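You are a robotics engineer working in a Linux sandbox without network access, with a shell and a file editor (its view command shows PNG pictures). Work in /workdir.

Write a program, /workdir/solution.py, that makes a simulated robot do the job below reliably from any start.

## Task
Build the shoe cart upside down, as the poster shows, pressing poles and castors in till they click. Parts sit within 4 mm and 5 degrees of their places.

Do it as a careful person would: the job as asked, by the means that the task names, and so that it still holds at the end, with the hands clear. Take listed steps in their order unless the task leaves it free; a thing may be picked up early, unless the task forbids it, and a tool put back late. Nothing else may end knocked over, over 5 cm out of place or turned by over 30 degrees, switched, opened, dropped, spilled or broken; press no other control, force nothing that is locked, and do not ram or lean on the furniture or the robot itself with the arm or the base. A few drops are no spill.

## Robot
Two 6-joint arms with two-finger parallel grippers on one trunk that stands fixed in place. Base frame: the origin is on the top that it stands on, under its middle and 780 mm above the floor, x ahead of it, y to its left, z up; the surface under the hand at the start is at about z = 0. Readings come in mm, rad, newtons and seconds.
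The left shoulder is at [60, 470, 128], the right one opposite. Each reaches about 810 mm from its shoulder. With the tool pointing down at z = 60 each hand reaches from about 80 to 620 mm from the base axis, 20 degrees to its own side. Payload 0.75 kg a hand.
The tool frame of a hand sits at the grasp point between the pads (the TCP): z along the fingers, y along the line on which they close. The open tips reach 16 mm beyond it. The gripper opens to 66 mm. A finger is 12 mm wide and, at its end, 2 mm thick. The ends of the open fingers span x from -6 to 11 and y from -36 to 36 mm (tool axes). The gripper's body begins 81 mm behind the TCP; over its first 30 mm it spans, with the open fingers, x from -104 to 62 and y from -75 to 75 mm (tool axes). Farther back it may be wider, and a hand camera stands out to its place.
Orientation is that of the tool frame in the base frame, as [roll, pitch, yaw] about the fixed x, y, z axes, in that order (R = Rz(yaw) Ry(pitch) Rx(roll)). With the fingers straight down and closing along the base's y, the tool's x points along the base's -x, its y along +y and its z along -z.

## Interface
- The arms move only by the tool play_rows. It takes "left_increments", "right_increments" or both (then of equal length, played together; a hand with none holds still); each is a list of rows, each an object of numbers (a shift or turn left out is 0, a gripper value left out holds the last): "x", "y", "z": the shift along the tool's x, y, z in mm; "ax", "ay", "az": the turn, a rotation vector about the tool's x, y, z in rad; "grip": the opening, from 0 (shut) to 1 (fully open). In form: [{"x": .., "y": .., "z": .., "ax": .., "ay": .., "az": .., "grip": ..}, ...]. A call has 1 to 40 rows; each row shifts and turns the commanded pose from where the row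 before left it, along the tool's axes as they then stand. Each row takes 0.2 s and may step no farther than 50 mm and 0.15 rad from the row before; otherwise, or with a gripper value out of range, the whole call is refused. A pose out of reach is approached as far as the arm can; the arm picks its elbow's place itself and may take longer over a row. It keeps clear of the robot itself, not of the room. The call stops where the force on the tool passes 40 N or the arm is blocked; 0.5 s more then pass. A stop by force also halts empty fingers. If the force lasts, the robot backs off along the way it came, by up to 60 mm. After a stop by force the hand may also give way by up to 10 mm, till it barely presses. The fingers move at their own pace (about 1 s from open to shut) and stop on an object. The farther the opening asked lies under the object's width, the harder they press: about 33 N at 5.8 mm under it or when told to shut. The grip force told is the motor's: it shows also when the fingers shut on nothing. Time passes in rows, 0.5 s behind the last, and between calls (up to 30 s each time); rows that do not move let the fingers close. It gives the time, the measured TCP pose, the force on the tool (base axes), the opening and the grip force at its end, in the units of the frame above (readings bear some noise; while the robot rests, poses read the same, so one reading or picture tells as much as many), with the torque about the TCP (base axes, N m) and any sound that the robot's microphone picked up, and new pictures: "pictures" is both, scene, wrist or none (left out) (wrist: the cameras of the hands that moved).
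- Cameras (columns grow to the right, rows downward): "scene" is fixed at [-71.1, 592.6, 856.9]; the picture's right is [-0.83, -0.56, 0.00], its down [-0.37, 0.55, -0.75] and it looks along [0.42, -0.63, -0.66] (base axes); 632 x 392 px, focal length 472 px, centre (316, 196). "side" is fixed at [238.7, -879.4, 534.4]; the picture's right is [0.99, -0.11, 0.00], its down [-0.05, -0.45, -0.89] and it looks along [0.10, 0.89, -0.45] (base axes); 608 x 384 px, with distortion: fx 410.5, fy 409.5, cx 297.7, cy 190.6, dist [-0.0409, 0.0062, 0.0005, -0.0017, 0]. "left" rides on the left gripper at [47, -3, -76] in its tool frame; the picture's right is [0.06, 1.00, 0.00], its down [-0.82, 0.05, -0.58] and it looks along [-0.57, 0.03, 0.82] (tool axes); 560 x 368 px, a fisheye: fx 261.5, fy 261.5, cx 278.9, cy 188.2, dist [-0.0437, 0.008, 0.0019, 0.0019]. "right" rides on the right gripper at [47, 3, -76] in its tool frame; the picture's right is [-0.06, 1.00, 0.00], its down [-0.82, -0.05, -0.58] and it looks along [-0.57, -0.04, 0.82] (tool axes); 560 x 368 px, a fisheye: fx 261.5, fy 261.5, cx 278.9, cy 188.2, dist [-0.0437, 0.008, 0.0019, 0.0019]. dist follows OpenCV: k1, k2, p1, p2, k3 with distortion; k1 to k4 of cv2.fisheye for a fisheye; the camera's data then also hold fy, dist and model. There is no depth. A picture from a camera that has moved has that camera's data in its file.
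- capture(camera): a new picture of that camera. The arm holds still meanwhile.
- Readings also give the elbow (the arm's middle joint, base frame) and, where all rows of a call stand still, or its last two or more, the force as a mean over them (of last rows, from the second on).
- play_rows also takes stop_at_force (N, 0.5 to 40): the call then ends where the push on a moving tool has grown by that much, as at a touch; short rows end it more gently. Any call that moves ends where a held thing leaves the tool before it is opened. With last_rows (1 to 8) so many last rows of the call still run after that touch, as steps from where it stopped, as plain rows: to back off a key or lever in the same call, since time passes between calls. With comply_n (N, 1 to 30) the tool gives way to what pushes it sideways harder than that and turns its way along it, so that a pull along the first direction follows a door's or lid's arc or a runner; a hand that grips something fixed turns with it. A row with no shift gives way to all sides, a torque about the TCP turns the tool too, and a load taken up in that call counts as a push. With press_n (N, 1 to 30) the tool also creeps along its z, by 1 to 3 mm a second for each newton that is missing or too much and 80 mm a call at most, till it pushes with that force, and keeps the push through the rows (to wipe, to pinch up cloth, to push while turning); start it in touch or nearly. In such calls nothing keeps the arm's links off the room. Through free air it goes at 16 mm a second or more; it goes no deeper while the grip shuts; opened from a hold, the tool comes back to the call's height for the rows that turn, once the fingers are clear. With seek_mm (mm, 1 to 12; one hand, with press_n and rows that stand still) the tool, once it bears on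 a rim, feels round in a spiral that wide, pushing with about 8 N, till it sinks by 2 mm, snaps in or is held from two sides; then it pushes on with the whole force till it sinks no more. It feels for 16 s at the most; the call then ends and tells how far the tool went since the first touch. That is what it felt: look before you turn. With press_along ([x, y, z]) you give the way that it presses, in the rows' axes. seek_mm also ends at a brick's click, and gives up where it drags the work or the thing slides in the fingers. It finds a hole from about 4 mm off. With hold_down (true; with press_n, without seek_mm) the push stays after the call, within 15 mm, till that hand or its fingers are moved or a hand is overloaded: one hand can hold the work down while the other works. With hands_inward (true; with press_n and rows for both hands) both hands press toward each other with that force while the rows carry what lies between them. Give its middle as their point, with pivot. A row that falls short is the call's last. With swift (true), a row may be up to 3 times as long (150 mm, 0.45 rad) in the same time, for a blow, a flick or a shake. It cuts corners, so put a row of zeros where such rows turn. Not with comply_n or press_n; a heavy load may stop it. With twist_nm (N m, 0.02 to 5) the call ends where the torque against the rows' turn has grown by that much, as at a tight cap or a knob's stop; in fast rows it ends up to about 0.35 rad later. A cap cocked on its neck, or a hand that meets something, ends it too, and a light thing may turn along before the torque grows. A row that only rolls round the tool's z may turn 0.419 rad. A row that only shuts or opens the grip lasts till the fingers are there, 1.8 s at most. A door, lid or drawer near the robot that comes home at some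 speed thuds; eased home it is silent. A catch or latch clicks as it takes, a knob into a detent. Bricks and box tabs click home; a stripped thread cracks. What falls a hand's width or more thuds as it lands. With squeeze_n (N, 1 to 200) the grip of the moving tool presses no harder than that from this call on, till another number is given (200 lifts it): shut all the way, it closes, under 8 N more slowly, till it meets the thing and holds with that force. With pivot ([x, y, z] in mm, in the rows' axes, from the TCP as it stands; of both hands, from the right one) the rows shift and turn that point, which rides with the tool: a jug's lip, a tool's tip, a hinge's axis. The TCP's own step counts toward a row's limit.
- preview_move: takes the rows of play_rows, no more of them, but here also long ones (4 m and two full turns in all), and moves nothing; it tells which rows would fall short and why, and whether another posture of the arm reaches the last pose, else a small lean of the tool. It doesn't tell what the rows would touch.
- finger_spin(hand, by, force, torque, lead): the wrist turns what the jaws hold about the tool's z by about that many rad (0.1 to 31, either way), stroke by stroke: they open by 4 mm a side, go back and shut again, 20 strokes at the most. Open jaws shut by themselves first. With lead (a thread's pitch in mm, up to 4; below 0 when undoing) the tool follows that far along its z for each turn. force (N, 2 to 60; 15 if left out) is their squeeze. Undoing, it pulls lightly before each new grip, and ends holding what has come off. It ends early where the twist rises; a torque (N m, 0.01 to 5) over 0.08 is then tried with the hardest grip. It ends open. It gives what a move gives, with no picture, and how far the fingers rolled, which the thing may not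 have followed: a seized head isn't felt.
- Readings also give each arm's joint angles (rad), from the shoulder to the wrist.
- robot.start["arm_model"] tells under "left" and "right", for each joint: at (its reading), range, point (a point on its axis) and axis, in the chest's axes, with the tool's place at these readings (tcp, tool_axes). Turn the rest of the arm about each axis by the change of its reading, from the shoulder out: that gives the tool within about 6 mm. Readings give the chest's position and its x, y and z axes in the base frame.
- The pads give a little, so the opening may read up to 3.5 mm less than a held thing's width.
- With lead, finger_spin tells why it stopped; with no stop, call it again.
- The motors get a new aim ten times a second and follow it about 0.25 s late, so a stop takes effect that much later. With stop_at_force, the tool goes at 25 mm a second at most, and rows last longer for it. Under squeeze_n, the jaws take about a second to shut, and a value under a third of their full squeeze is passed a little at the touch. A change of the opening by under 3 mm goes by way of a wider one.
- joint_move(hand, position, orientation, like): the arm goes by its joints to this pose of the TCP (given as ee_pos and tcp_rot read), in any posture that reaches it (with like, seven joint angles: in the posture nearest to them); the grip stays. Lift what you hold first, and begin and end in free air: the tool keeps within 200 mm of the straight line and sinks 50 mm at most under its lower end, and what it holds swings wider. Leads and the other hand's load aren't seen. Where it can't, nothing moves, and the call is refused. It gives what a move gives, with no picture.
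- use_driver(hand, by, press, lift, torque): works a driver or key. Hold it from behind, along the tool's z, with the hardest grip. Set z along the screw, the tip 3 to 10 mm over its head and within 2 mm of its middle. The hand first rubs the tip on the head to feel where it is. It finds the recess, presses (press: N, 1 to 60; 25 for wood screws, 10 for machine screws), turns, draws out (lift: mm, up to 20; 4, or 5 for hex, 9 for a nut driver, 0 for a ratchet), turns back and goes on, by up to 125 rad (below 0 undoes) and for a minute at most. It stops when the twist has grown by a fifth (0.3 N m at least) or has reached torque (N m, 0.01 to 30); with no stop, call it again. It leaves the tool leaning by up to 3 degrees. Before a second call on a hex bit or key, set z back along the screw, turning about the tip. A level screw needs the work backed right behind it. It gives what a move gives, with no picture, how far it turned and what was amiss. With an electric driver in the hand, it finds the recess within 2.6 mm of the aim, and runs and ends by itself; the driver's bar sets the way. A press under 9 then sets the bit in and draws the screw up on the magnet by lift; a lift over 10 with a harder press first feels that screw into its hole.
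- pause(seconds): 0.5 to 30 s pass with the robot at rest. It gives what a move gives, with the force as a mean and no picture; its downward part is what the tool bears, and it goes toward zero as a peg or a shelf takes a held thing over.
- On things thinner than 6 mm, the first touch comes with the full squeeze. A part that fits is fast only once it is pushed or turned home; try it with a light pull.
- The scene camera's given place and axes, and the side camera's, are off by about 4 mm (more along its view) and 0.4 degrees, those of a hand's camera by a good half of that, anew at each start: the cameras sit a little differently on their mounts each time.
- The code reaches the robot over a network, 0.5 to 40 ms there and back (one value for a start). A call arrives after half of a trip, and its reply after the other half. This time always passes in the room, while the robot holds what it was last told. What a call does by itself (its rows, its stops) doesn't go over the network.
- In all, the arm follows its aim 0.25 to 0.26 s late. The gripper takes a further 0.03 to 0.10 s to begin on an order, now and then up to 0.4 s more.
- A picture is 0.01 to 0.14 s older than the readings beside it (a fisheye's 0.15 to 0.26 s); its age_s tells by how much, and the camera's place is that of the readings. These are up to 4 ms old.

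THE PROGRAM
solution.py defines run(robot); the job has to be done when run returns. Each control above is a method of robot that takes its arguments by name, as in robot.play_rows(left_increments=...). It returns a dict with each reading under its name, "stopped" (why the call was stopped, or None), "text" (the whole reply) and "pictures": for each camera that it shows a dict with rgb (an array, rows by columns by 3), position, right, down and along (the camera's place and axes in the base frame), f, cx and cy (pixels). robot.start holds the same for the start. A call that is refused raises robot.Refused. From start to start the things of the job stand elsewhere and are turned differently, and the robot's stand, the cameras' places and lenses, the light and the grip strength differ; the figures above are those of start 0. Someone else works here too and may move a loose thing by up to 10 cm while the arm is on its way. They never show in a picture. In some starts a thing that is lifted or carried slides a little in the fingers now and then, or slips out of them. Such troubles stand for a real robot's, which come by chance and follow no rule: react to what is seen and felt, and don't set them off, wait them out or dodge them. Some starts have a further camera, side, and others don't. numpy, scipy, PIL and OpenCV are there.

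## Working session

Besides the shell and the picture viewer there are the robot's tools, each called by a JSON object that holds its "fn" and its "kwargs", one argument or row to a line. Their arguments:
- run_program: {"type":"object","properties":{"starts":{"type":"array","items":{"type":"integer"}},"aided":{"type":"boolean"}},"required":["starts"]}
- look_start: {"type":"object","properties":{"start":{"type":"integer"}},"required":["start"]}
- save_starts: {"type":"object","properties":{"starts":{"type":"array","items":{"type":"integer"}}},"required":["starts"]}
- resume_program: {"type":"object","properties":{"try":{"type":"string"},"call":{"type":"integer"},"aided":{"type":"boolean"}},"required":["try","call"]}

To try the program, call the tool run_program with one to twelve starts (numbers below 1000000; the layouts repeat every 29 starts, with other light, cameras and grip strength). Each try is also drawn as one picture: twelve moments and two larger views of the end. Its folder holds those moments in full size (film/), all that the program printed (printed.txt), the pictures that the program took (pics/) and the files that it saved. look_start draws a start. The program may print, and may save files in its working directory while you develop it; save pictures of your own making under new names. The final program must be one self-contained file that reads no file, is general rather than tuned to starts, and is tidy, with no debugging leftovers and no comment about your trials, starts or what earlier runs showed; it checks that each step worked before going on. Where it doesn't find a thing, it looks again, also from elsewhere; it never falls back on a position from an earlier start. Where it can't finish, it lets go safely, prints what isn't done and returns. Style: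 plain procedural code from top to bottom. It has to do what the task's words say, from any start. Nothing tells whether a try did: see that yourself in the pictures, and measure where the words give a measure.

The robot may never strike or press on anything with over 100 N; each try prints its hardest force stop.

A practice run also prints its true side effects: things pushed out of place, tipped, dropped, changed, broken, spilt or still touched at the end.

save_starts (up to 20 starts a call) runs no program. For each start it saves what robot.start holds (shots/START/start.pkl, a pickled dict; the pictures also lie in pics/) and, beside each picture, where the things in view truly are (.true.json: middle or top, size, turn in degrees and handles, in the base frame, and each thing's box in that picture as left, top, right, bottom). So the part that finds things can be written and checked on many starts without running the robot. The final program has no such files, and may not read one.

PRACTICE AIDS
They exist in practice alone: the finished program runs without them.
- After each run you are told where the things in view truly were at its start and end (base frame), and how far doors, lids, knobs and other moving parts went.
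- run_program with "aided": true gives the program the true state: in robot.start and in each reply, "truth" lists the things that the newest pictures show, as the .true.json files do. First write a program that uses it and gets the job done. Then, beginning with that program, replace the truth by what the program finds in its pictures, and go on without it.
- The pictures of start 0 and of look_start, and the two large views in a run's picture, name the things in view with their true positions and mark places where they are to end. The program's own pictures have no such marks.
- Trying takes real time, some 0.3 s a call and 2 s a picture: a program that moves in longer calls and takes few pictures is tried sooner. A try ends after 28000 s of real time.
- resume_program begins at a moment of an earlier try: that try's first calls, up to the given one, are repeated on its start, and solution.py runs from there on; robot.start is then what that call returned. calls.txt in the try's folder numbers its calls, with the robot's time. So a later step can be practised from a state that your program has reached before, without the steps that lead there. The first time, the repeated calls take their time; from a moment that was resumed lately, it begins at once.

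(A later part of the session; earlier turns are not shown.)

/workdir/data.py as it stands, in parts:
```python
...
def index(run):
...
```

```bash
cd /workdir; cat > t84.py <<'E'
import sys,re,glob
for f in sorted(glob.glob('runs/%s_start*/out.txt'%sys.argv[1])):
    cur=None
    for l in open(f):
        l=re.sub(r'\s+',' ',l)
        if '> pick' in l or '> hand_over' in l or '> take_shelf' in l: cur=[f[14:16],l[l.index('>')+2:].split('cost')[0][:75]];n=0
        if cur is None: continue
        if 'locate' in l: n+=1
        if 'arrived' in l: cur.append('n%d'%n+l[l.index('arrived')+7:])
        if ' shut ' in l: cur.append(l.split()[-1])
        if '< look_in_hand' in l and len(cur)>3: cur.append(l[l.index('hand')+4:]);print(*cur);cur=None
        elif '< take_shelf' in l or ' ! ' in l: print(*cur,l[l.index(']')+1:][:50]);cur=None
E
python t84.py 032 | cut -c1-215
```

```text
30 pick pole@[ 385. -278. 29.] tilt 90 right w15 [ -4. 0. 141.] z[ 0.9 0. -0.3 n2 [ 1.1 0.6 -1.5 -0.1 0.1 -0.2]  13.6  v39 0.75 [ 2.3 1.1 -1.6 0. -0.4 -0. ] gap 13.6 
30 pick pole@[ 383. -398. 29.] tilt 89 right w15 [ -4. 0. 141.] z[ 0.9 0. -0.3 n3 [ 0.6 1.3 -1.6 -0. -0. 0.2]  13.9  v49 0.76 [-1. 1.2 -1.6 0.2 0.1 0.3] gap 13.9 
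30 pick pole@[ 385. -317. 29.] tilt 90 right w15 [ -4. 0. 141.] z[ 0.9 0. -0.3 n2 [ 0.8 1.3 0.2 -0.1 0. 0.3]  12.5  v56 0.73 [-1. 1.3 0.7 0.7 0.2 0.1] gap 12.5 
30 pick pole@[ 384. -358. 28.] tilt 90 right w15 [ -4. 0. 141.] z[ 0.9 0. -0.3 n3 [ 1. 0.6 -0.8 -0.2 0.1 0.1]  13.4  v66 0.74 [ 1.1 1.2 -1.6 -0.3 0.3 0.2] gap 13.4 
30 take_shelf 29  n2 [ 1.4 -0.5 -3.2 0.1 0.3 -0. ]  18.3  < take_shelf gap 18.3 | true [386.0, 268.0, 17.0]
30 take_shelf 46  n2 [ 0.3 0. -1.6 -0. 0.4 0.3]  22.5  < take_shelf gap 22.5 | true [375.0, 156.0, 116.0
30 pick sleeve@[ 440. -153. 27.] tilt 2 right w22 [-5. 0. 34.] z[ 0.5 0. -0.9] n3 [ 0.8 1. 0.6 0. 0.3 -0.1]  20.8  v84 0.66 [-0.5 1.1 2.8 0.2 0.6 -0.9] gap 20.8 
30 hand_over sleeve right 4.83  n2 [ 1.1 0.3 -0.7 0.1 0. 0.3]  22.0  v88 0.7 [ 1. 0.2 -0.2 -0.1 -3.1 0.1] gap 21.8 
30 pick sleeve@[ 362. -145. 27.] tilt 0 right w22 [-7. 0. 31.] z[ 0.8 0. -0.6] n3 [ 0.3 0.8 0. -0.3 -0.1 0.1]  21.6  v99 0.72 [ 0.2 0.6 0.2 -0.7 -2.4 0.7] gap 21.6 
30 pick sleeve@[ 198. -291. 19.] tilt 0 right w22 [-8. 0. 23.] z[ 0.8 0. -0.6] n2 [-0.1 -0.8 -2. 0.3 0. -0.1]  21.3  v109 0.63 [ 3.7 0.9 -6.3 -1. -3.7 -0.2] gap 21.3 
30 pick sleeve@[ 215. -187. 28.] tilt 0 right w22 [-5. 0. 26.] z[ 0.5 0. -0.9] n2 [-1.2 1.7 -0.7 -0.3 0.1 0.1]  21.9  v119 0.53 [-0.4 1. -0.3 -0.4 -0.5 0.8] gap 21.9 
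30 pick castor@[ 484. -245. 24.] tilt 89 right w7 [ 4. 6. -1.] z[-0.5 -0.8 0.4 n2 [ 1. -0.5 -3. 0.3 0.3 -0.3]  6.4  v127 0.51 [ 2.5 2.6 -5.1 -0.4 -0.9 -2.2] gap 6.4 
30 hand_over castor right 3.05  n2 [-0. -2.7 -3. 0.3 0.2 0.2]  35.2  v131 0.55 [-1.6 -0.2 -5.4 -1.3 2.7 5.5] gap 35.0 
30 pick castor@[ 261. -179. 54.] tilt 2 right w35 [ 0. 0. 48.] z[ 0.9 0. -0.5] n2 [-1.6 3.4 -2.3 -0.7 -0.2 -0.1]  34.4  v140 0.54 [-1.2 0.1 -5.5 -0.7 0.5 3.4] gap 34.4 
30 pick castor@[ 646. -168. 37.] tilt 116 right w7 [-4. -6. -1.] z[0.5 0.8 0.4 n2 [-1.2 0.1 -0.8 -0.1 -0.3 0.2]  4.7  v147 0.52 [ 1.4 1.4 3.5 0.2 -1.6 1.2] gap 4.7 
30 hand_over castor right 3.35  n3 [ 0.4 0.8 -0.5 -0.1 0.1 -0.3]  34.2  v152 0.61 [-0.3 0.4 -0.9 -0.9 -0.1 0.1] gap 34.2 
30 pick castor@[ 515. -180. 53.] tilt 2 right w35 [ 1. 0. 48.] z[ 0.6 0. -0.8] n3 [ 0.1 0.9 -0.3 -0.3 0.2 0.2]  34.6  v160 0.52 [ 0.9 0.7 1. -0.7 -10. 0.3] gap 34.6 
32 pick sleeve@[602. -54. 17.] tilt 2 right w22 [-6. 0. 32.] z[ 0.7 0. -0.7]  n2 [ 1.3 -0.7 -0.1 0.2 0.2 -0.2]  20.8  v34 0.58 [ 2. 0.2 -2. -0.7 -1.3 -0.3] gap 20.8 
32 pick pole@[ 390. -315. 29.] tilt 90 right w15 [ -4. 0. 141.] z[ 0.9 0. -0.3 n3 [-0. 1.4 -1.1 -0. 0.3 0.2]  14.3  v45 0.76 [ 0.3 0.3 -0.9 0.5 1.6 0.7] gap 14.3 
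32 pick pole@[ 388. -394. 33.] tilt 91 right w15 [ -4. 0. 141.] z[ 0.9 0. -0.3 n3 [ 0.2 1.6 0.4 -0.2 0. 0.2]  13.9  v55 0.78 [-0.8 0.1 -0.1 -0.4 0.7 0.6] gap 13.9 
32 pick pole@[ 387. -354. 31.] tilt 90 right w15 [ -4. 0. 141.] z[ 0.9 0. -0.3 n2 [-0. -0.2 0.1 -0.1 0.3 -0.3]  13.8  v64 0.77 [ 1.9 0.1 -0.8 -0.7 0.2 0.7] gap 13.8 
32 pick pole@[ 387. -276. 31.] tilt 89 right w15 [ -4. 0. 141.] z[ 0.9 0. -0.3 n3 [ 0.5 1. -1. -0.3 0.3 -0. ]  13.5  v74 0.75 [ 1.1 0.2 -0.2 0.2 0.5 0.4] gap 13.5 
32 take_shelf 29  n2 [-0.1 -1.6 -5.3 0.3 -0.1 0.3]  18.5  < take_shelf gap 18.5 | true [386.0, 268.0, 17.0]
32 take_shelf 46  n2 [-1.1 -0.2 0.4 0.3 0.1 -0. ]  21.4  < take_shelf gap 21.4 | true [380.0, 158.0, 116.0
32 pick sleeve@[ 122. -232. 20.] tilt 0 left w22 [-8. 0. 23.] z[ 0.8 0. -0.6]  n2 [ 0.9 -0.7 -0.4 0. 0.3 0.2]  21.8  v95 0.73 [ 0.6 -0.1 -2.4 0.1 -3.7 -0. ] gap 21.8 
32 pick sleeve@[ 181. -326. 12.] tilt 88 right w22 [-10. 0. 17.] z[1. 0. 0.]  n2 [ 1. 0.3 -0.3 0.1 0.1 -0.2]  21.6  v103 0.56 [-1.1 0.4 -0.2 0.5 -0.7 0.6] gap 21.6 
32 pick sleeve@[ 599. -233. 21.] tilt 1 right w22 [-8. 0. 23.] z[ 0.8 0. -0.6] n2 [ 1.8 -1. -0. 0.5 0.3 -0.1]  21.9  v111 0.72 [ 3.5 0.4 0.3 0.5 -2.4 0.3] gap 21.9 
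32 pick sleeve@[ 602. -101. 24.] tilt 3 right w22 [-8. 0. 23.] z[ 0.8 0. -0.6] n2 [-0.9 -0.3 -0.2 0.5 0.3 -0.4]  21.5  v121 0.68 [ 1.4 0.2 0.3 -0.1 -4.7 -0.9] gap 21.5 
32 pick castor@[ 200. -117. 18.] tilt 89 right w7 [4. 7. 1.] z[-0.5 -0.8 0.2]  n3 [-0.6 0.6 0.7 0.2 -0. -0.2]  6.4  v130 0.63 [-1.2 0. 1.2 0.2 1. 0.2] gap 6.4 
32 hand_over castor right 3.06  n2 [ 1.1 -2.8 -1.9 0.3 -0.3 0.8]  35.8  v134 0.51 [ 1.8 -0.3 -3.7 -0.2 5.5 4. ] gap 35.0 
32 pick castor@[ 276. -221. 37.] tilt 49 right w35 [12. 0. 61.] z[ 0. 0. -1.]  n2 [-1.1 2.1 -1.7 -0.4 -0.3 0.3]  34.5  v151 0.48 [-0.1 -0.2 -2.6 -0.9 0. 0.4] gap 34.5 
32 hand_over castor right 6.37  n3 [ 1.4 0.5 -0.1 -0.1 0.2 -0.1]  6.4  v156 0.57 [ 1.6 0.2 -1. 0.2 -0.8 0.2] gap 6.4 
32 hand_over castor left 2.55  n2 [ 2. 1. 0.4 -0. -0.2 -0. ]  34.6  v160 0.54 [ 2.2 0.3 1.7 1.1 -0.4 -0.1] gap 34.6 
32 pick castor@[ 450. -245. 26.] tilt 92 right w7 [-0. -8. 1.] z[0. 1. 0.2]  n3 [-0.1 -1. -0.9 -0.3 -0. -0.1]  6.4  v168 0.66 [-0.7 -0.1 -0.9 -0. 1.8 0.1] gap 6.4 
32 hand_over castor right 3.61  n2 [ 0.4 -0.8 0.1 -0.3 -0. 0.2]  34.1  v172 0.6 [ 2.4 0.1 -3. 1.4 2.8 -0.7] gap 34.1 
32 pick castor@[ 278. -155. 47.] tilt 15 right w35 [ 4. 0. 49.] z[-0.3 0. -0.9 n2 [ 1.2 0. -0. -0.1 0.2 -0.3]  34.6  v179 0.57 [ 0.2 0.1 1.4 -0.8 1.2 -1.6] gap 34.6 
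34 pick pole@[ 383. -321. 26.] tilt 90 right w15 [ -4. 0. 105.] z[1. 0. 0.]  n2 [-0.1 0.9 -0.7 -0. 0.5 -0.2]  14.8  v38 0.75 [-0.6 0.5 -1.2 0. 0.6 0.9] gap 14.8 
34 hand_over pole right 3.48  n2 [ 0.7 0.5 -0.8 -0.3 -0. -0.3]  14.6  v42 0.54 [-0.6 -0.3 -2. -0.1 0.9 -0.5] gap 14.6 
34 pick pole@[ 381. -281. 23.] tilt 89 right w15 [ -4. 0. 141.] z[ 0.9 0. -0.3 n3 [ 0.2 -0.6 -0.2 -0.1 0. 0. ]  14.6  v52 0.77 [ 0.4 0.4 0.5 -0. 0.3 0.2] gap 14.6 
34 pick pole@[ 383. -241. 26.] tilt 90 right w15 [ -4. 0. 141.] z[ 0.9 0. -0.3 n2 [ 0.2 0.2 -2.3 0.1 0.5 0.2]  15.2  v59 0.77 [ 1. 0.4 -9.4 -0.4 0.7 0.8] gap 15.2 
34 pick pole@[ 383. -201. 26.] tilt 90 right w15 [ -4. 0. 141.] z[ 0.9 0. -0.3 n3 [ 0.1 0.4 1.6 -0.2 -0.1 0.1]  14.5  v67 0.77 [ 0.4 0.6 0.8 -0.1 0.2 0.1] gap 14.5 
34 take_shelf 29  n2 [ 1.6 -0.6 -5.1 0. 0.1 0.2]  19.0  < take_shelf gap 19.0 | true [387.0, 319.0, 17.0]
34 take_shelf 46  n2 [-0.2 0.3 1. 0.1 -0.4 -0.1]  20.9  < take_shelf gap 20.9 | true [384.0, 209.0, 116.0
34 pick sleeve@[ 403. -142. 25.] tilt 0 right w22 [-5. 0. 34.] z[ 0.5 0. -0.9] n3 [ 0.5 -0.8 1.1 0.1 -0.1 -0.2]  21.3  v87 0.55 [-0.1 0.1 -0.6 -0. 0.3 0. ] gap 21.3 
34 hand_over sleeve right 3.87   ! hand_over the left hand does not see the sleeve
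34 hand_over sleeve right 4.19   ! hand_over the left hand does not see the sleeve
34 pick sleeve@[168. -88. 12.] tilt 90 left w22 [-10. 0. 17.] z[1. 0. 0.]  n3 [-0.1 1.7 -3.8 -0.3 0.2 0.1]  20.0  ! look_in_hand the sleeve slipped out of the left
34 pick sleeve@[ 90. -94. 12.] tilt 91 left w22 [-10. 0. 17.] z[1. 0. 0.]  n2 [-0.8 2. -1.3 -0.2 0.3 -0.2]  21.9  v105 0.57 [ 4.1 -0.6 -1.3 -0.7 -4.4 -0.1] gap 21.9 
34 pick sleeve@[ 319. -148. 30.] tilt 1 right w22 [-7. 0. 31.] z[ 0.8 0. -0.6] n2 [ 1.3 1. 0.2 0.1 0.1 -0.1]  21.8  v113 0.66 [ 1.8 0.6 1.1 -0.7 -2.8 -1.5] gap 21.8 
34 pick sleeve@[ 42. -149. 10.] tilt 91 right w22 [-10. 0. 17.] z[1. 0. 0.]  n2 [-0.8 -1.6 -0.2 0.2 -0.1 -0.1]  21.2  v121 0.52 [ 1.3 0.6 1.7 -0.2 1. 0.7] gap 21.2 
34 pick sleeve@[ 587. -227. 20.] tilt 1 right w22 [-5. 0. 26.] z[ 0.5 0. -0.9] n2 [-0.1 0.6 -0.7 -0.3 -0.1 -0.1]  21.5  v131 0.5 [ 1.1 0.4 -2.1 -0.1 -3.6 0.1] gap 21.5 
34 pick castor@[441. -84. 48.] tilt 16 right w43 [12. 0. 51.] z[ 0. -0. -1.]  n2 [ 1.4 -0.1 -0.7 0.2 0.2 0.1]  44.2  v141 0.56 [2.8 1.3 1.1 1.5 0.1 0.5] gap 43.6 
34 hand_over castor right 9.61  n2 [ 0.1 0.2 -2.7 0.3 0.2 0. ]  6.8  v145 0.55 [ 0.4 -0.8 -3.1 -1.3 1.4 0.4] gap 6.8 
34 hand_over castor left 5.84  n2 [ 0.2 0.2 -1.9 0.1 0.3 0.1]  40.7  v149 0.59 [ 2. -1. -1.8 -1.5 1.4 0.2] gap 40.7 
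34 hand_over castor right 3.0  n2 [-0.1 -0.7 -0.8 0.1 0.1 -0.1]  34.4  v153 0.56 [ 1.6 -0.3 -2.7 0.3 0.2 -0.4] gap 34.4 
34 pick castor@[580. -95. 31.] tilt 49 right w35 [12. 0. 69.] z[ 0. 0. -1.]  n3 [-0.6 0.8 -0.9 0.1 -0. -0.1]  35.8  v161 0.5 [ 4. 1.3 -4.8 1.3 0.2 1.6] gap 35.9 
34 hand_over castor right 6.37  n2 [-0.6 1.4 -0.7 0. 0.1 -0.1]  6.5  v165 0.5 [-1.6 -0.1 -0.8 -0.7 -0.4 0.6] gap 6.5 
34 hand_over castor left 2.56  n2 [-0.4 2.4 -2.8 0.1 0.1 -0.2]  35.0  v169 0.56 [-1.4 0.9 -3.9 0.9 -7.5 -1.4] gap 34.3 
34 pick castor@[ 257. -104. 54.] tilt 1 right w43 [13. -1. 51.] z[-0.3 0.3 -0. n2 [ 0.2 -0.6 -1.1 -0. 0. -0.3]  42.7  v178 0.57 [ 1.3 0.6 -2.5 -0.2 -2.1 0.3] gap 42.7 
34 hand_over castor right 3.82  n3 [ 0.4 0.2 -0.9 0. -0.2 0.1]  34.7  v183 0.52 [-1.6 -0.6 2.2 -2.7 1.6 1. ] gap 34.7 
34 pick castor@[ 340. -101. 54.] tilt 2 right w43 [13. -1. 51.] z[-0.3 0.3 -0. n2 [ 0.4 1.1 0.2 -0.2 0. -0.2]  43.0  v190 0.56 [-0.9 0.8 2.5 -1.3 2.3 0.3] gap 43.0 
34 hand_over castor right 5.73  n3 [-1.4 -1. -1.1 0.1 -0.1 -0. ]  34.3  v195 0.56 [-3. 0.3 1.3 -0. -1.6 -0.6] gap 34.3 
36 pick pole@[ 375. -308. 31.] tilt 91 right w15 [ -4. 0. 141.] z[ 0.9 0. -0.3 n2 [ 2.3 0.2 -1.6 -0.2 -0.1 0.4]  14.9  v33 0.73 [ 1.3 0.1 -1.4 0.9 0.2 -0.1] gap 14.3 
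36 pick pole@[ 374. -348. 30.] tilt 90 right w15 [ -4. 0. 141.] z[ 0.9 0. -0.3 n3 [ 1.4 0.5 -0.8 0. -0. 0.2]  14.4  v43 0.73 [ 0.2 -0. -0.4 -0.2 -0.2 0.4] gap 14.4 
36 pick pole@[ 377. -268. 30.] tilt 91 right w15 [ -4. 0. 141.] z[ 0.9 0. -0.3 n2 [ 1. 1.8 -1.8 0.1 0.2 0.1]  14.4  v58 0.74 [-0.2 0. -1.3 0. 1.6 0.2] gap 14.3 
36 pick pole@[ 372. -388. 29.] tilt 90 right w15 [ -4. 0. 141.] z[ 0.9 0. -0.3 n3 [-0.3 1.7 -1. 0.1 -0.1 0.1]  14.3  v68 0.76 [-0.8 0. -0.5 0. -0.1 0.2] gap 14.3 
36 take_shelf 29  n2 [ 0.1 -0.1 -7.4 0.3 -0.1 0.2]  18.7  < take_shelf gap 18.7 | true [386.0, 268.0, 17.0]
36 take_shelf 46  n3 [ 0.5 -1.4 -0.3 0.1 -0.1 -0.2]  20.7  < take_shelf gap 20.7 | true [392.0, 171.0, 116.0
36 pick sleeve@[ 376. -223. 25.] tilt 1 right w22 [-5. 0. 34.] z[ 0.5 0. -0.9] n2 [ 0.6 -1.5 1. 0.1 -0.2 0.5]  22.0  v90 0.65 [ 0.3 -0. 0.4 0. 0.1 -0. ] gap 22.0 
36 hand_over sleeve right 4.21   ! hand_over the left hand does not see the sleeve
36 hand_over sleeve right 4.47   ! hand_over the left hand does not see the sleeve
36 pick sleeve@[ 140. -295. 21.] tilt 0 right w22 [-5. 0. 34.] z[ 0.5 0. -0.9] n2 [-0.1 0.6 -3.4 -0. -0.3 0.1]  21.0  v102 0.57 [ 2.8 0.1 -7.2 0.6 3.2 -0. ] gap 21.0 
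36 hand_over sleeve right 3.51   ! hand_over the left hand does not see the sleeve
36 hand_over sleeve right 3.72   ! hand_over the left hand does not see the sleeve
36 pick sleeve@[ 135. -282. 23.] tilt 2 left w22 [-7. 0. 31.] z[ 0.8 0. -0.6]  n3 [-1.6 1. -0.5 -0.2 0. 0.1]  21.9  v116 0.71 [ 0.2 0.3 -1.5 -0.2 -2.7 0.2] gap 21.9 
36 pick sleeve@[ 233. -225. 31.] tilt 1 right w22 [-8. 0. 23.] z[ 0.8 0. -0.6] n3 [-1.1 0.3 -0.9 -0.1 -0.1 -0.4]  21.8  v127 0.67 [ 0.4 0.2 -2.1 -0. -4.9 -0.9] gap 21.8 
36 pick sleeve@[ 595. -176. 18.] tilt 87 right w22 [-9. 0. 20.] z[ 0.9 0. -0.3 n3 [-1.5 -0.1 -1.2 -0.2 -0.2 0.2]  21.1  v136 0.57 [-3.6 -0.2 -0.3 -0.5 -1.2 -0. ] gap 21.1 
36 pick sleeve@[ 322. -226. 27.] tilt 1 right w22 [-5. 0. 26.] z[ 0.5 0. -0.9] n3 [-0.4 0.6 2. -0.2 0.2 0.1]  21.4  v145 0.5 [ 1.3 0.3 2. 0.9 -2.5 0.1] gap 21.4 
36 pick castor@[ 291. -114. 17.] tilt 90 right w43 [14. -4. 48.] z[-0.5 0.8 -0  ! pick the castor is not where it was 
36 pick castor@[ 175. -204. 21.] tilt 91 right w43 [15. 3. 49.] z[-0.6 -0.5 -0 n2 [-0.3 -0.4 1.3 -0.5 -0.3 0. ]  39.9  v178 0.52 [-2.8 -1.2 6. 1.8 0.2 -0.1] gap 39.9 
36 hand_over castor right 4.45  n2 [ 2.2 -0. -0.8 -0. 0.2 -0.1]  34.3  v182 0.53 [-4.5 0.5 -4.2 -0.1 11. 0.2] gap 34.2 
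36 hand_over castor left 5.82  n2 [ 0.6 0.4 0.4 -0.1 -0.2 0.1]  40.3  v186 0.54 [ 1.8 -1.1 2.3 0.7 -0. 0.3] gap 39.3 
36 hand_over castor right 3.11  n3 [ 0.1 0.9 -1.4 -0.1 -0. 0.2]  34.6  v191 0.56 [ 1. 0.2 -2.7 -1.4 6.4 -0.4] gap 34.6 
36 pick castor@[ 482. -217. 34.] tilt 51 right w35 [ 0. 0. 47.] z[ 1. 0. -0.2] n2 [-1. -0. 1.7 0.2 -0. 0.2]  34.3  v198 0.6 [-0.7 0. 0.5 0.2 3.5 0.1] gap 34.3 
36 pick castor@[ 544. -125. 18.] tilt 100 right w7 [-3. -6. -5.] z[0.3 0.6 0.8 n3 [-1.4 -0.2 0.6 -0. -0.3 0. ]  6.3  v214 0.55 [-1.1 0.1 0.3 -0.9 -0.3 0.5] gap 6.2 
36 hand_over castor right 2.83  n2 [-1.3 2.1 0.1 0. 0.2 0.2]  34.5  v218 0.62 [0.3 0.6 0.8 0.4 0.4 2.4] gap 34.5 
36 pick castor@[ 619. -278. 26.] tilt 50 right w35 [ 1. 0. 48.] z[ 0.6 0. -0.8 n2 [-1.3 -1.3 3.7 0.3 0.2 0. ]  34.4  ! pick out of the right arm's reach 
39 pick pole@[ 336. -314. 31.] tilt 90 right w15 [ -4. 0. 141.] z[ 0.9 0. -0.3 n2 [-1.5 -0.6 -0.6 -0.3 -0. -0.3]  13.8  v35 0.72 [ 0.8 0.8 -1.3 -0.1 -0.2 0.3] gap 13.8 
39 pick pole@[ 334. -273. 30.] tilt 90 right w15 [ -4. 0. 141.] z[ 0.9 0. -0.3 n3 [-0.7 -1.5 -0.5 0.2 0.3 -0.1]  13.5  v45 0.72 [ 1.5 0.7 -0.7 -0.6 -0.1 -0.1] gap 13.5 
39 pick pole@[ 335. -393. 33.] tilt 88 right w15 [ -4. 0. 141.] z[ 0.9 0. -0.3 n3 [ 2.2 -0.6 -2.1 0.3 0.3 0. ]  14.3  v53 0.62 [ 0.9 0.9 -4.7 -0.5 -0.5 0.2] gap 14.4 
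39 pick pole@[ 336. -354. 29.] tilt 90 right w15 [ -4. 0. 141.] z[ 0.9 0. -0.3 n3 [ 1.7 0.2 1.5 -0.2 0. 0. ]  12.2  v63 0.73 [-0.1 0.7 2.1 0.5 0. -0.2] gap 12.2 
39 take_shelf 29  n2 [ 0.6 -0.8 -1.5 -0.1 -0.1 0. ]  18.4  < take_shelf gap 18.4 | true [336.0, 268.0, 17.0]
39 take_shelf 46  n2 [ 1. 0.3 -1.2 0.1 0.1 0. ]  23.8  < take_shelf gap 23.8 | true [326.0, 164.0, 116.0
39 pick sleeve@[ 146. -265. 19.] tilt 1 left w22 [-7. 0. 31.] z[ 0.8 0. -0.6]  n3 [ 0.6 -0.4 -0.5 0. 0.3 0.3]  21.9  v81 0.68 [ 0.8 0.3 -0.7 -0.2 -2. 0.2] gap 21.9 
39 pick sleeve@[ 250. -227. 27.] tilt 1 right w22 [-8. 0. 23.] z[ 0.8 0. -0.6] n2 [-0.3 -1.5 -1.6 0.1 -0.1 -0.5]  21.8  v89 0.63 [ 0.2 0.6 -0.8 -0.1 -1.9 -0.9] gap 21.8 
39 pick sleeve@[ 127. -180. 11.] tilt 90 right w22 [-10. 0. 17.] z[1. 0. 0.]  n3 [-1. 0. -0.9 0.1 0.1 -0.1]  21.4  v100 0.54 [-2.3 0.7 -0.1 -0.2 -0.6 0.6] gap 21.4 
39 pick sleeve@[ 536. -230. 21.] tilt 0 right w22 [-5. 0. 26.] z[ 0.5 0. -0.9] n2 [ 0.7 -0.8 -0.9 -0.2 -0.2 0.1]  21.6  v110 0.52 [ 1.1 0.3 -2.6 -0.6 -1.7 -0.5] gap 21.6 
39 pick castor@[ 293. -172. 57.] tilt 1 right w43 [13. 0. 51.] z[-0.3 -0. -1.  n2 [ 0.6 0.9 -1.8 -0.3 0.2 0.1]  42.7  v118 0.58 [-0.2 1. -1.4 -0.3 0.3 -0. ] gap 42.7 
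39 hand_over castor right 3.54  n3 [ 0. -0.3 -0.2 -0. 0.1 -0.4]  34.4  v123 0.6 [ 2.4 0.4 -2.1 0.1 -2.5 -0.3] gap 34.4 
39 pick castor@[ 378. -174. 55.] tilt 2 right w35 [ 0. 0. 48.] z[ 0.9 0. -0.5] n3 [ 1.4 -0.2 -0.3 0.2 -0.1 -0.6]  34.9  v131 0.52 [ 0.9 0.6 0.6 -0.1 4.1 -1.7] gap 34.9 
39 pick castor@[ 395. -231. 40.] tilt 46 right w35 [ 0. 0. 47.] z[ 1. 0. -0.2] n3 [ 1.9 1.7 -1.1 -0. 0.3 -0.2]  34.5  v141 0.62 [ 1.4 0.9 -2.2 0.6 2.8 -0.1] gap 34.5 
39 pick castor@[ 458. -148. 51.] tilt 15 right w35 [ 4. 0. 49.] z[-0.3 0. -0.9 n2 [ 1.2 3. 0.5 -0.2 -0.1 -0.2]  35.0  v150 0.52 [-0.7 0.7 -0.3 -1.7 -1.8 2.6] gap 35.0 
41 pick pole@[ 346. -284. 30.] tilt 90 right w15 [ -4. 0. 175.] z[1. 0. 0.]  n2 [ 0.8 -1.4 0.4 -0. -0.4 0.3]  12.3  v35 0.74 [2.1 1.3 0. 0.8 0.3 0.3] gap 12.3 
41 pick pole@[ 349. -324. 29.] tilt 90 right w15 [ -4. 0. 140.] z[1. 0. 0.]  n3 [ 0.4 -0.1 -1.3 0.3 0.1 -0. ]  13.7  v47 0.74 [ 2.6 1.3 -2.5 -0.5 -0.1 0.5] gap 13.6 
41 pick pole@[ 344. -244. 30.] tilt 90 right w15 [ -4. 0. 141.] z[ 0.9 0. -0.3 n2 [ 1.7 2.2 -1.4 0.2 0.6 0. ]  13.7  v56 0.75 [ 1.9 1.4 -0.9 0.5 0.5 0.2] gap 13.7 
41 pick pole@[ 351. -363. 30.] tilt 90 right w15 [ -4. 0. 140.] z[1. 0. 0.]  n3 [ 0.9 0.1 -1.4 -0.2 0. 0. ]  13.5  v66 0.75 [ 1.2 1.4 -1.9 0.7 -0.1 0.5] gap 13.5 
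41 take_shelf 29  n2 [-1.2 -1.9 -3.1 0.1 -0. 0.2]  18.3  < take_shelf gap 18.3 | true [386.0, 268.0, 17.0]
41 take_shelf 46  n3 [-0.4 -0.3 -0.3 -0. 0.3 -0. ]  21.9  < take_shelf gap 21.9 | true [383.0, 172.0, 116.0
41 pick sleeve@[ 250. -214. 29.] tilt 0 right w22 [-5. 0. 34.] z[ 0.5 0. -0.9] n2 [ 1.4 0.7 -1.4 0.1 -0.3 0. ]  21.4  v104 0.58 [ 3.3 1. -4.1 -0.4 0.4 0.4] gap 21.2 
41 hand_over sleeve right 3.48   ! hand_over the left hand does not see the sleeve
41 hand_over sleeve right 4.16   ! hand_over the left hand does not see the sleeve
41 pick sleeve@[ 427. -183. 27.] tilt 0 right w22 [-5. 0. 34.] z[ 0.5 0. -0.9] n2 [-1.7 0. -0.7 -0.4 -0.2 0. ]  21.7  v116 0.59 [-2.1 1.2 0.2 0.3 2.9 0.1] gap 21.7 
41 hand_over sleeve right 4.41  n2 [-1.1 -0.4 0. 0.3 -0.1 -0.1]  21.0  v120 0.7 [-0.5 0.2 -1.3 -0.1 -3.2 0. ] gap 21.0 
41 pick sleeve@[ 553. -218. 17.] tilt 88 right w22 [-9. 0. 20.] z[ 0.9 0. -0.3 n2 [ 0.7 -0.8 0.4 0.2 0.3 -0.1]  21.9  v128 0.6 [-0. 1.3 1.2 0.6 -0.1 0.7] gap 21.9 
41 pick sleeve@[ 105. -102. 20.] tilt 3 left w22 [-2. 0. 32.] z[ 0.3 0. -1. ]  n3 [ 2.5 2.3 2.1 -0.1 0.5 -0.1]  21.7  v139 0.55 [ 3.6 0.3 -0.5 -0.1 0. -0.5] gap 21.7 
41 pick sleeve@[ 380. -191. 26.] tilt 2 right w22 [-5. 0. 26.] z[ 0.5 0. -0.9] n3 [ 0.4 1.5 -0.9 -0.1 0.2 -0.1]  21.8  v148 0.57 [ 2.5 1.4 -5.5 0.8 -1.5 0.1] gap 21.8 
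41 pick castor@[ 289. -147. 53.] tilt 2 right w43 [13. 0. 51.] z[-0.3 -0. -1.  n2 [-0. 1.5 0.5 0.1 0. 0.2]  42.5  v158 0.57 [-1.4 1.6 1.2 0. 0. 0.7] gap 42.5 
41 hand_over castor right 3.93  n2 [-0.1 0.8 0.2 -0.1 -0.1 0. ]  34.2  v162 0.54 [ 0.4 0.6 1.7 -0.9 1.9 1. ] gap 34.2 
41 pick castor@[ 603. -147. 32.] tilt 45 right w35 [ 0. 0. 47.] z[ 1. 0. -0.2] n3 [ 0.5 1.9 -1.5 -0.1 0. -0.3]  34.1  v170 0.6 [ 2.8 1.4 -7.1 1.1 -2.2 0.1] gap 34.0 
41 pick castor@[ 542. -157. 17.] tilt 90 right w7 [ 4. 6. -1.] z[-0.5 -0.8 0.4 n3 [-0.1 -1.6 -2. 0.1 0.2 0.2]  6.5  v180 0.53 [-0.4 1.7 -2.6 0.9 1.2 -0.3] gap 6.4 
41 hand_over castor right 2.74  n3 [ 0.4 -0.4 -0.7 0.1 0.2 0.5]  34.2  v185 0.6 [ 2.6 0.3 -1.5 -0.4 -1.3 -0.2] gap 34.2 
41 pick castor@[ 208. -155. 52.] tilt 2 right w35 [ 1. 0. 48.] z[ 0.6 0. -0.8] n2 [-0.1 0.9 -0.4 0.1 0.2 0.3]  34.3  v194 0.49 [ 10.7 0.7 -15.1 -0.9 -26. 0.5] gap 34.2 
46 pick pole@[ 337. -341. 28.] tilt 90 right w15 [ -4. 0. 175.] z[1. 0. 0.]  n2 [ 0.6 -0.5 0.1 0. 0. -0.1]  12.6  v33 0.77 [ 1.6 0.1 1.5 0.7 -0.4 -0.3] gap 12.6 
46 pick pole@[ 336. -221. 27.] tilt 90 right w15 [ -4. 0. 141.] z[ 0.9 0. -0.3 n2 [ 1. 0.2 0.3 0. -0. -0.2]  13.5  v42 0.75 [ 0.4 0.1 1.3 -0.1 0.9 0.4] gap 13.4 
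46 pick pole@[ 338. -261. 27.] tilt 90 right w15 [ -4. 0. 141.] z[ 0.9 0. -0.3 n2 [ 0.7 -0.4 0.7 0.1 -0.2 0.1]  13.9  v49 0.75 [ 1. 0.1 0.5 0.5 -0. -0. ] gap 13.9 
46 pick pole@[ 338. -302. 26.] tilt 90 right w15 [ -4. 0. 141.] z[ 0.9 0. -0.3 n3 [ 0.6 -0.8 0.1 0.1 -0.1 -0. ]  13.5  v59 0.76 [0.6 0.1 1. 0. 0.1 0.1] gap 13.5 
46 take_shelf 29  n2 [-0.3 -0.2 -1.7 -0.3 -0. -0.3]  19.1  < take_shelf gap 19.1 | true [344.0, 318.0, 17.0]
46 take_shelf 46  n3 [ 0.9 -1.9 -0.4 -0.4 0.2 -0. ]  22.4  < take_shelf gap 22.4 | true [332.0, 220.0, 115.0
46 pick sleeve@[499. -93. 23.] tilt 0 right w22 [-5. 0. 34.] z[ 0.5 0. -0.9]  n3 [ 1.2 -0.3 0.7 0.4 0.6 -0.3]  21.9  v78 0.49 [ 0.9 0.5 0.8 1.9 19.3 -0.1] gap 21.9 
46 hand_over sleeve right 3.69  n2 [ 0.7 0.8 -1.1 -0.2 0.1 -0.4]  21.9  v82 0.54 [ 3.7 0.2 -1.9 -0.4 -12.3 0.1] gap 21.9 
46 pick sleeve@[ 431. -184. 24.] tilt 1 right w22 [-8. 0. 23.] z[ 0.8 0. -0.6] n3 [-1.2 0.7 0.8 -0.3 -0.4 -0.2]  21.6  v91 0.67 [ 1.3 0. -0.1 -0. 0.2 0. ] gap 21.6 
46 pick sleeve@[ 532. -147. 10.] tilt 90 right w22 [-9. 0. 20.] z[ 0.9 0. -0.3 n3 [0.8 0.3 0.4 0.1 0.1 0.1]  21.9  v100 0.56 [ 0.1 0.1 3.4 -1.3 -2. -0.3] gap 21.9 
46 pick sleeve@[ 554. -121. 13.] tilt 0 right w22 [-5. 0. 34.] z[ 0.5 0. -0.9] n3 [-0.5 -0.8 0.8 0.4 -0. -0.3]  21.1  v111 0.5 [ 1.3 0.4 0.3 1. -0.1 0.1] gap 21.1 
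46 pick castor@[ 293. -122. 54.] tilt 3 right w43 [13. 0. 51.] z[-0.3 -0. -1.  n2 [ 0.8 0.3 -0.8 0.1 -0. -0.1]  42.8  v119 0.63 [1.1 0.8 0.4 1.2 0.2 0.9] gap 42.8 
46 hand_over castor right 4.18  n3 [-0.6 1.5 -1.5 -0. 0. 0. ]  34.2  v124 0.55 [-1.3 0.1 -1.8 -0. -0.5 -0. ] gap 34.2 
46 pick castor@[571. -54. 28.] tilt 47 right w35 [ 0. 0. 45.] z[1. 0. 0.2]  n2 [ 0.7 0.8 -0.3 -0.3 -0.3 0.3]  34.2  v131 0.49 [ 1.3 -0. -1.4 1.1 0. 0.4] gap 34.2 
46 hand_over castor right 5.9  n2 [-0.9 -1.8 -0.2 -0.1 0.2 0.4]  6.7  v135 0.54 [-1.4 -0.1 -1.1 -0.1 -0.9 -0.2] gap 6.7 
46 hand_over castor left 2.52  n2 [-0.2 0.7 -1.1 -0.3 -0.3 -0.2]  34.4  v139 0.56 [ 0.8 0.2 -0.8 -0. -0.5 0. ] gap 34.4 
46 pick castor@[574. -57. 29.] tilt 48 right w35 [ 0. 0. 45.] z[1. 0. 0.2]   ! pick the castor is not where it was 
46 pick castor@[ 130. -152. 19.] tilt 89 right w43 [15. 3. 49.] z[-0.6 -0.5 -0 n2 [-1.3 -0.5 0.2 0.5 -0.6 -0.6]  40.8  v216 0.58 [-0.3 -0.9 -2. 0.9 -1. -0.7] gap 40.8 
46 hand_over castor right 3.53  n3 [ 0.5 0.1 -0. -0.1 0.2 -0.4]  34.3  v221 0.54 [ 0.4 0. 1.1 -1.4 3. 0.6] gap 34.3 
46 pick castor@[421. -99. 47.] tilt 16 right w35 [ 4. 0. 49.] z[-0.3 0. -0.9]  n3 [-1.1 -0.3 0.4 -0.1 -0. -0.2]  34.4  v229 0.59 [-1.8 0. 0.9 0.5 0.4 -0.7] gap 34.4 
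46 hand_over castor right 6.91  n2 [-1.6 -0.2 0.4 0.2 -0.1 0.1]  6.4  v233 0.51 [-1.1 -0.3 -2.2 -1.6 0.4 -1.2] gap 6.5 
46 hand_over castor left 2.74  n2 [ 0.3 -0.4 -0.1 -0.2 0.2 -0.1]  34.8  v237 0.57 [ 2.1 -0.2 -3.2 -0.9 0.8 0.9] gap 34.8 
```

```bash
cd /workdir; cat t50.py t80.py; grep -n "does not see" -B2 runs/032_start41/out.txt | grep -E "locate|look_in" | cut -c1-150;  python t50.py 032_start34 89 92; cp v/a.png v/b.png; python t50.py 032_start36 92 93 96 105 108 109
```

```text
import sys,pickle,numpy as np,cv2
run=sys.argv[1];ims=[]
for n in sys.argv[2:]:
    d=pickle.load(open(f'runs/{run}/views/{int(n):03d}.pkl','rb'));im=np.ascontiguousarray(d['lens']['rgb'][:368,:560]).copy()
    cv2.putText(im,f"{n} {d['camera']} c{d['call']}",(5,18),0,.6,(255,255,0),2);ims.append(im)
while len(ims)%3: ims.append(0*ims[0])
cv2.imwrite('v/a.png',np.vstack([np.hstack(ims[i:i+3]) for i in range(0,len(ims),3)])[...,::-1])
"""overlay of fresh castor fit in raw views with finger positions"""
import sys,pickle,numpy as np,cv2
ims=[]
for a in sys.argv[2:]:
    s,n=a.split(':');d=pickle.load(open(f'runs/{sys.argv[1]}_start{s}/views/{int(n):03d}.pkl','rb'))
    im=((d['lens']['rgb']/255.)**.7*255).astype(np.uint8)[60:368,110:450];im=cv2.resize(im,None,fx=1.45,fy=1.45,interpolation=cv2.INTER_CUBIC)
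    cv2.putText(im,f"{a} {d['camera']} c{d['call']}",(5,18),0,.6,(255,255,0),2);ims.append(im)
while len(ims)%4: ims.append(0*ims[0])
cv2.imwrite('v/a.png',np.vstack([np.hstack(ims[i:i+4]) for i in range(0,len(ims),4)])[...,::-1])
176-[439 1369s]   < look_in_hand v105 0.55 [ 2.6  1.  -2.7 -0.9  1.5  0. ] gap 21.2
183-[451 1417s]   < look_in_hand v108 0.53 [ 2.7  1.  -2.6 -1.9  0.3  0.8] gap 21.1
184-[454 1434s]   locate v109 0.41 0.4 [ 7.5  1.8 64.7  3.5 -3.9 -4.5]
```

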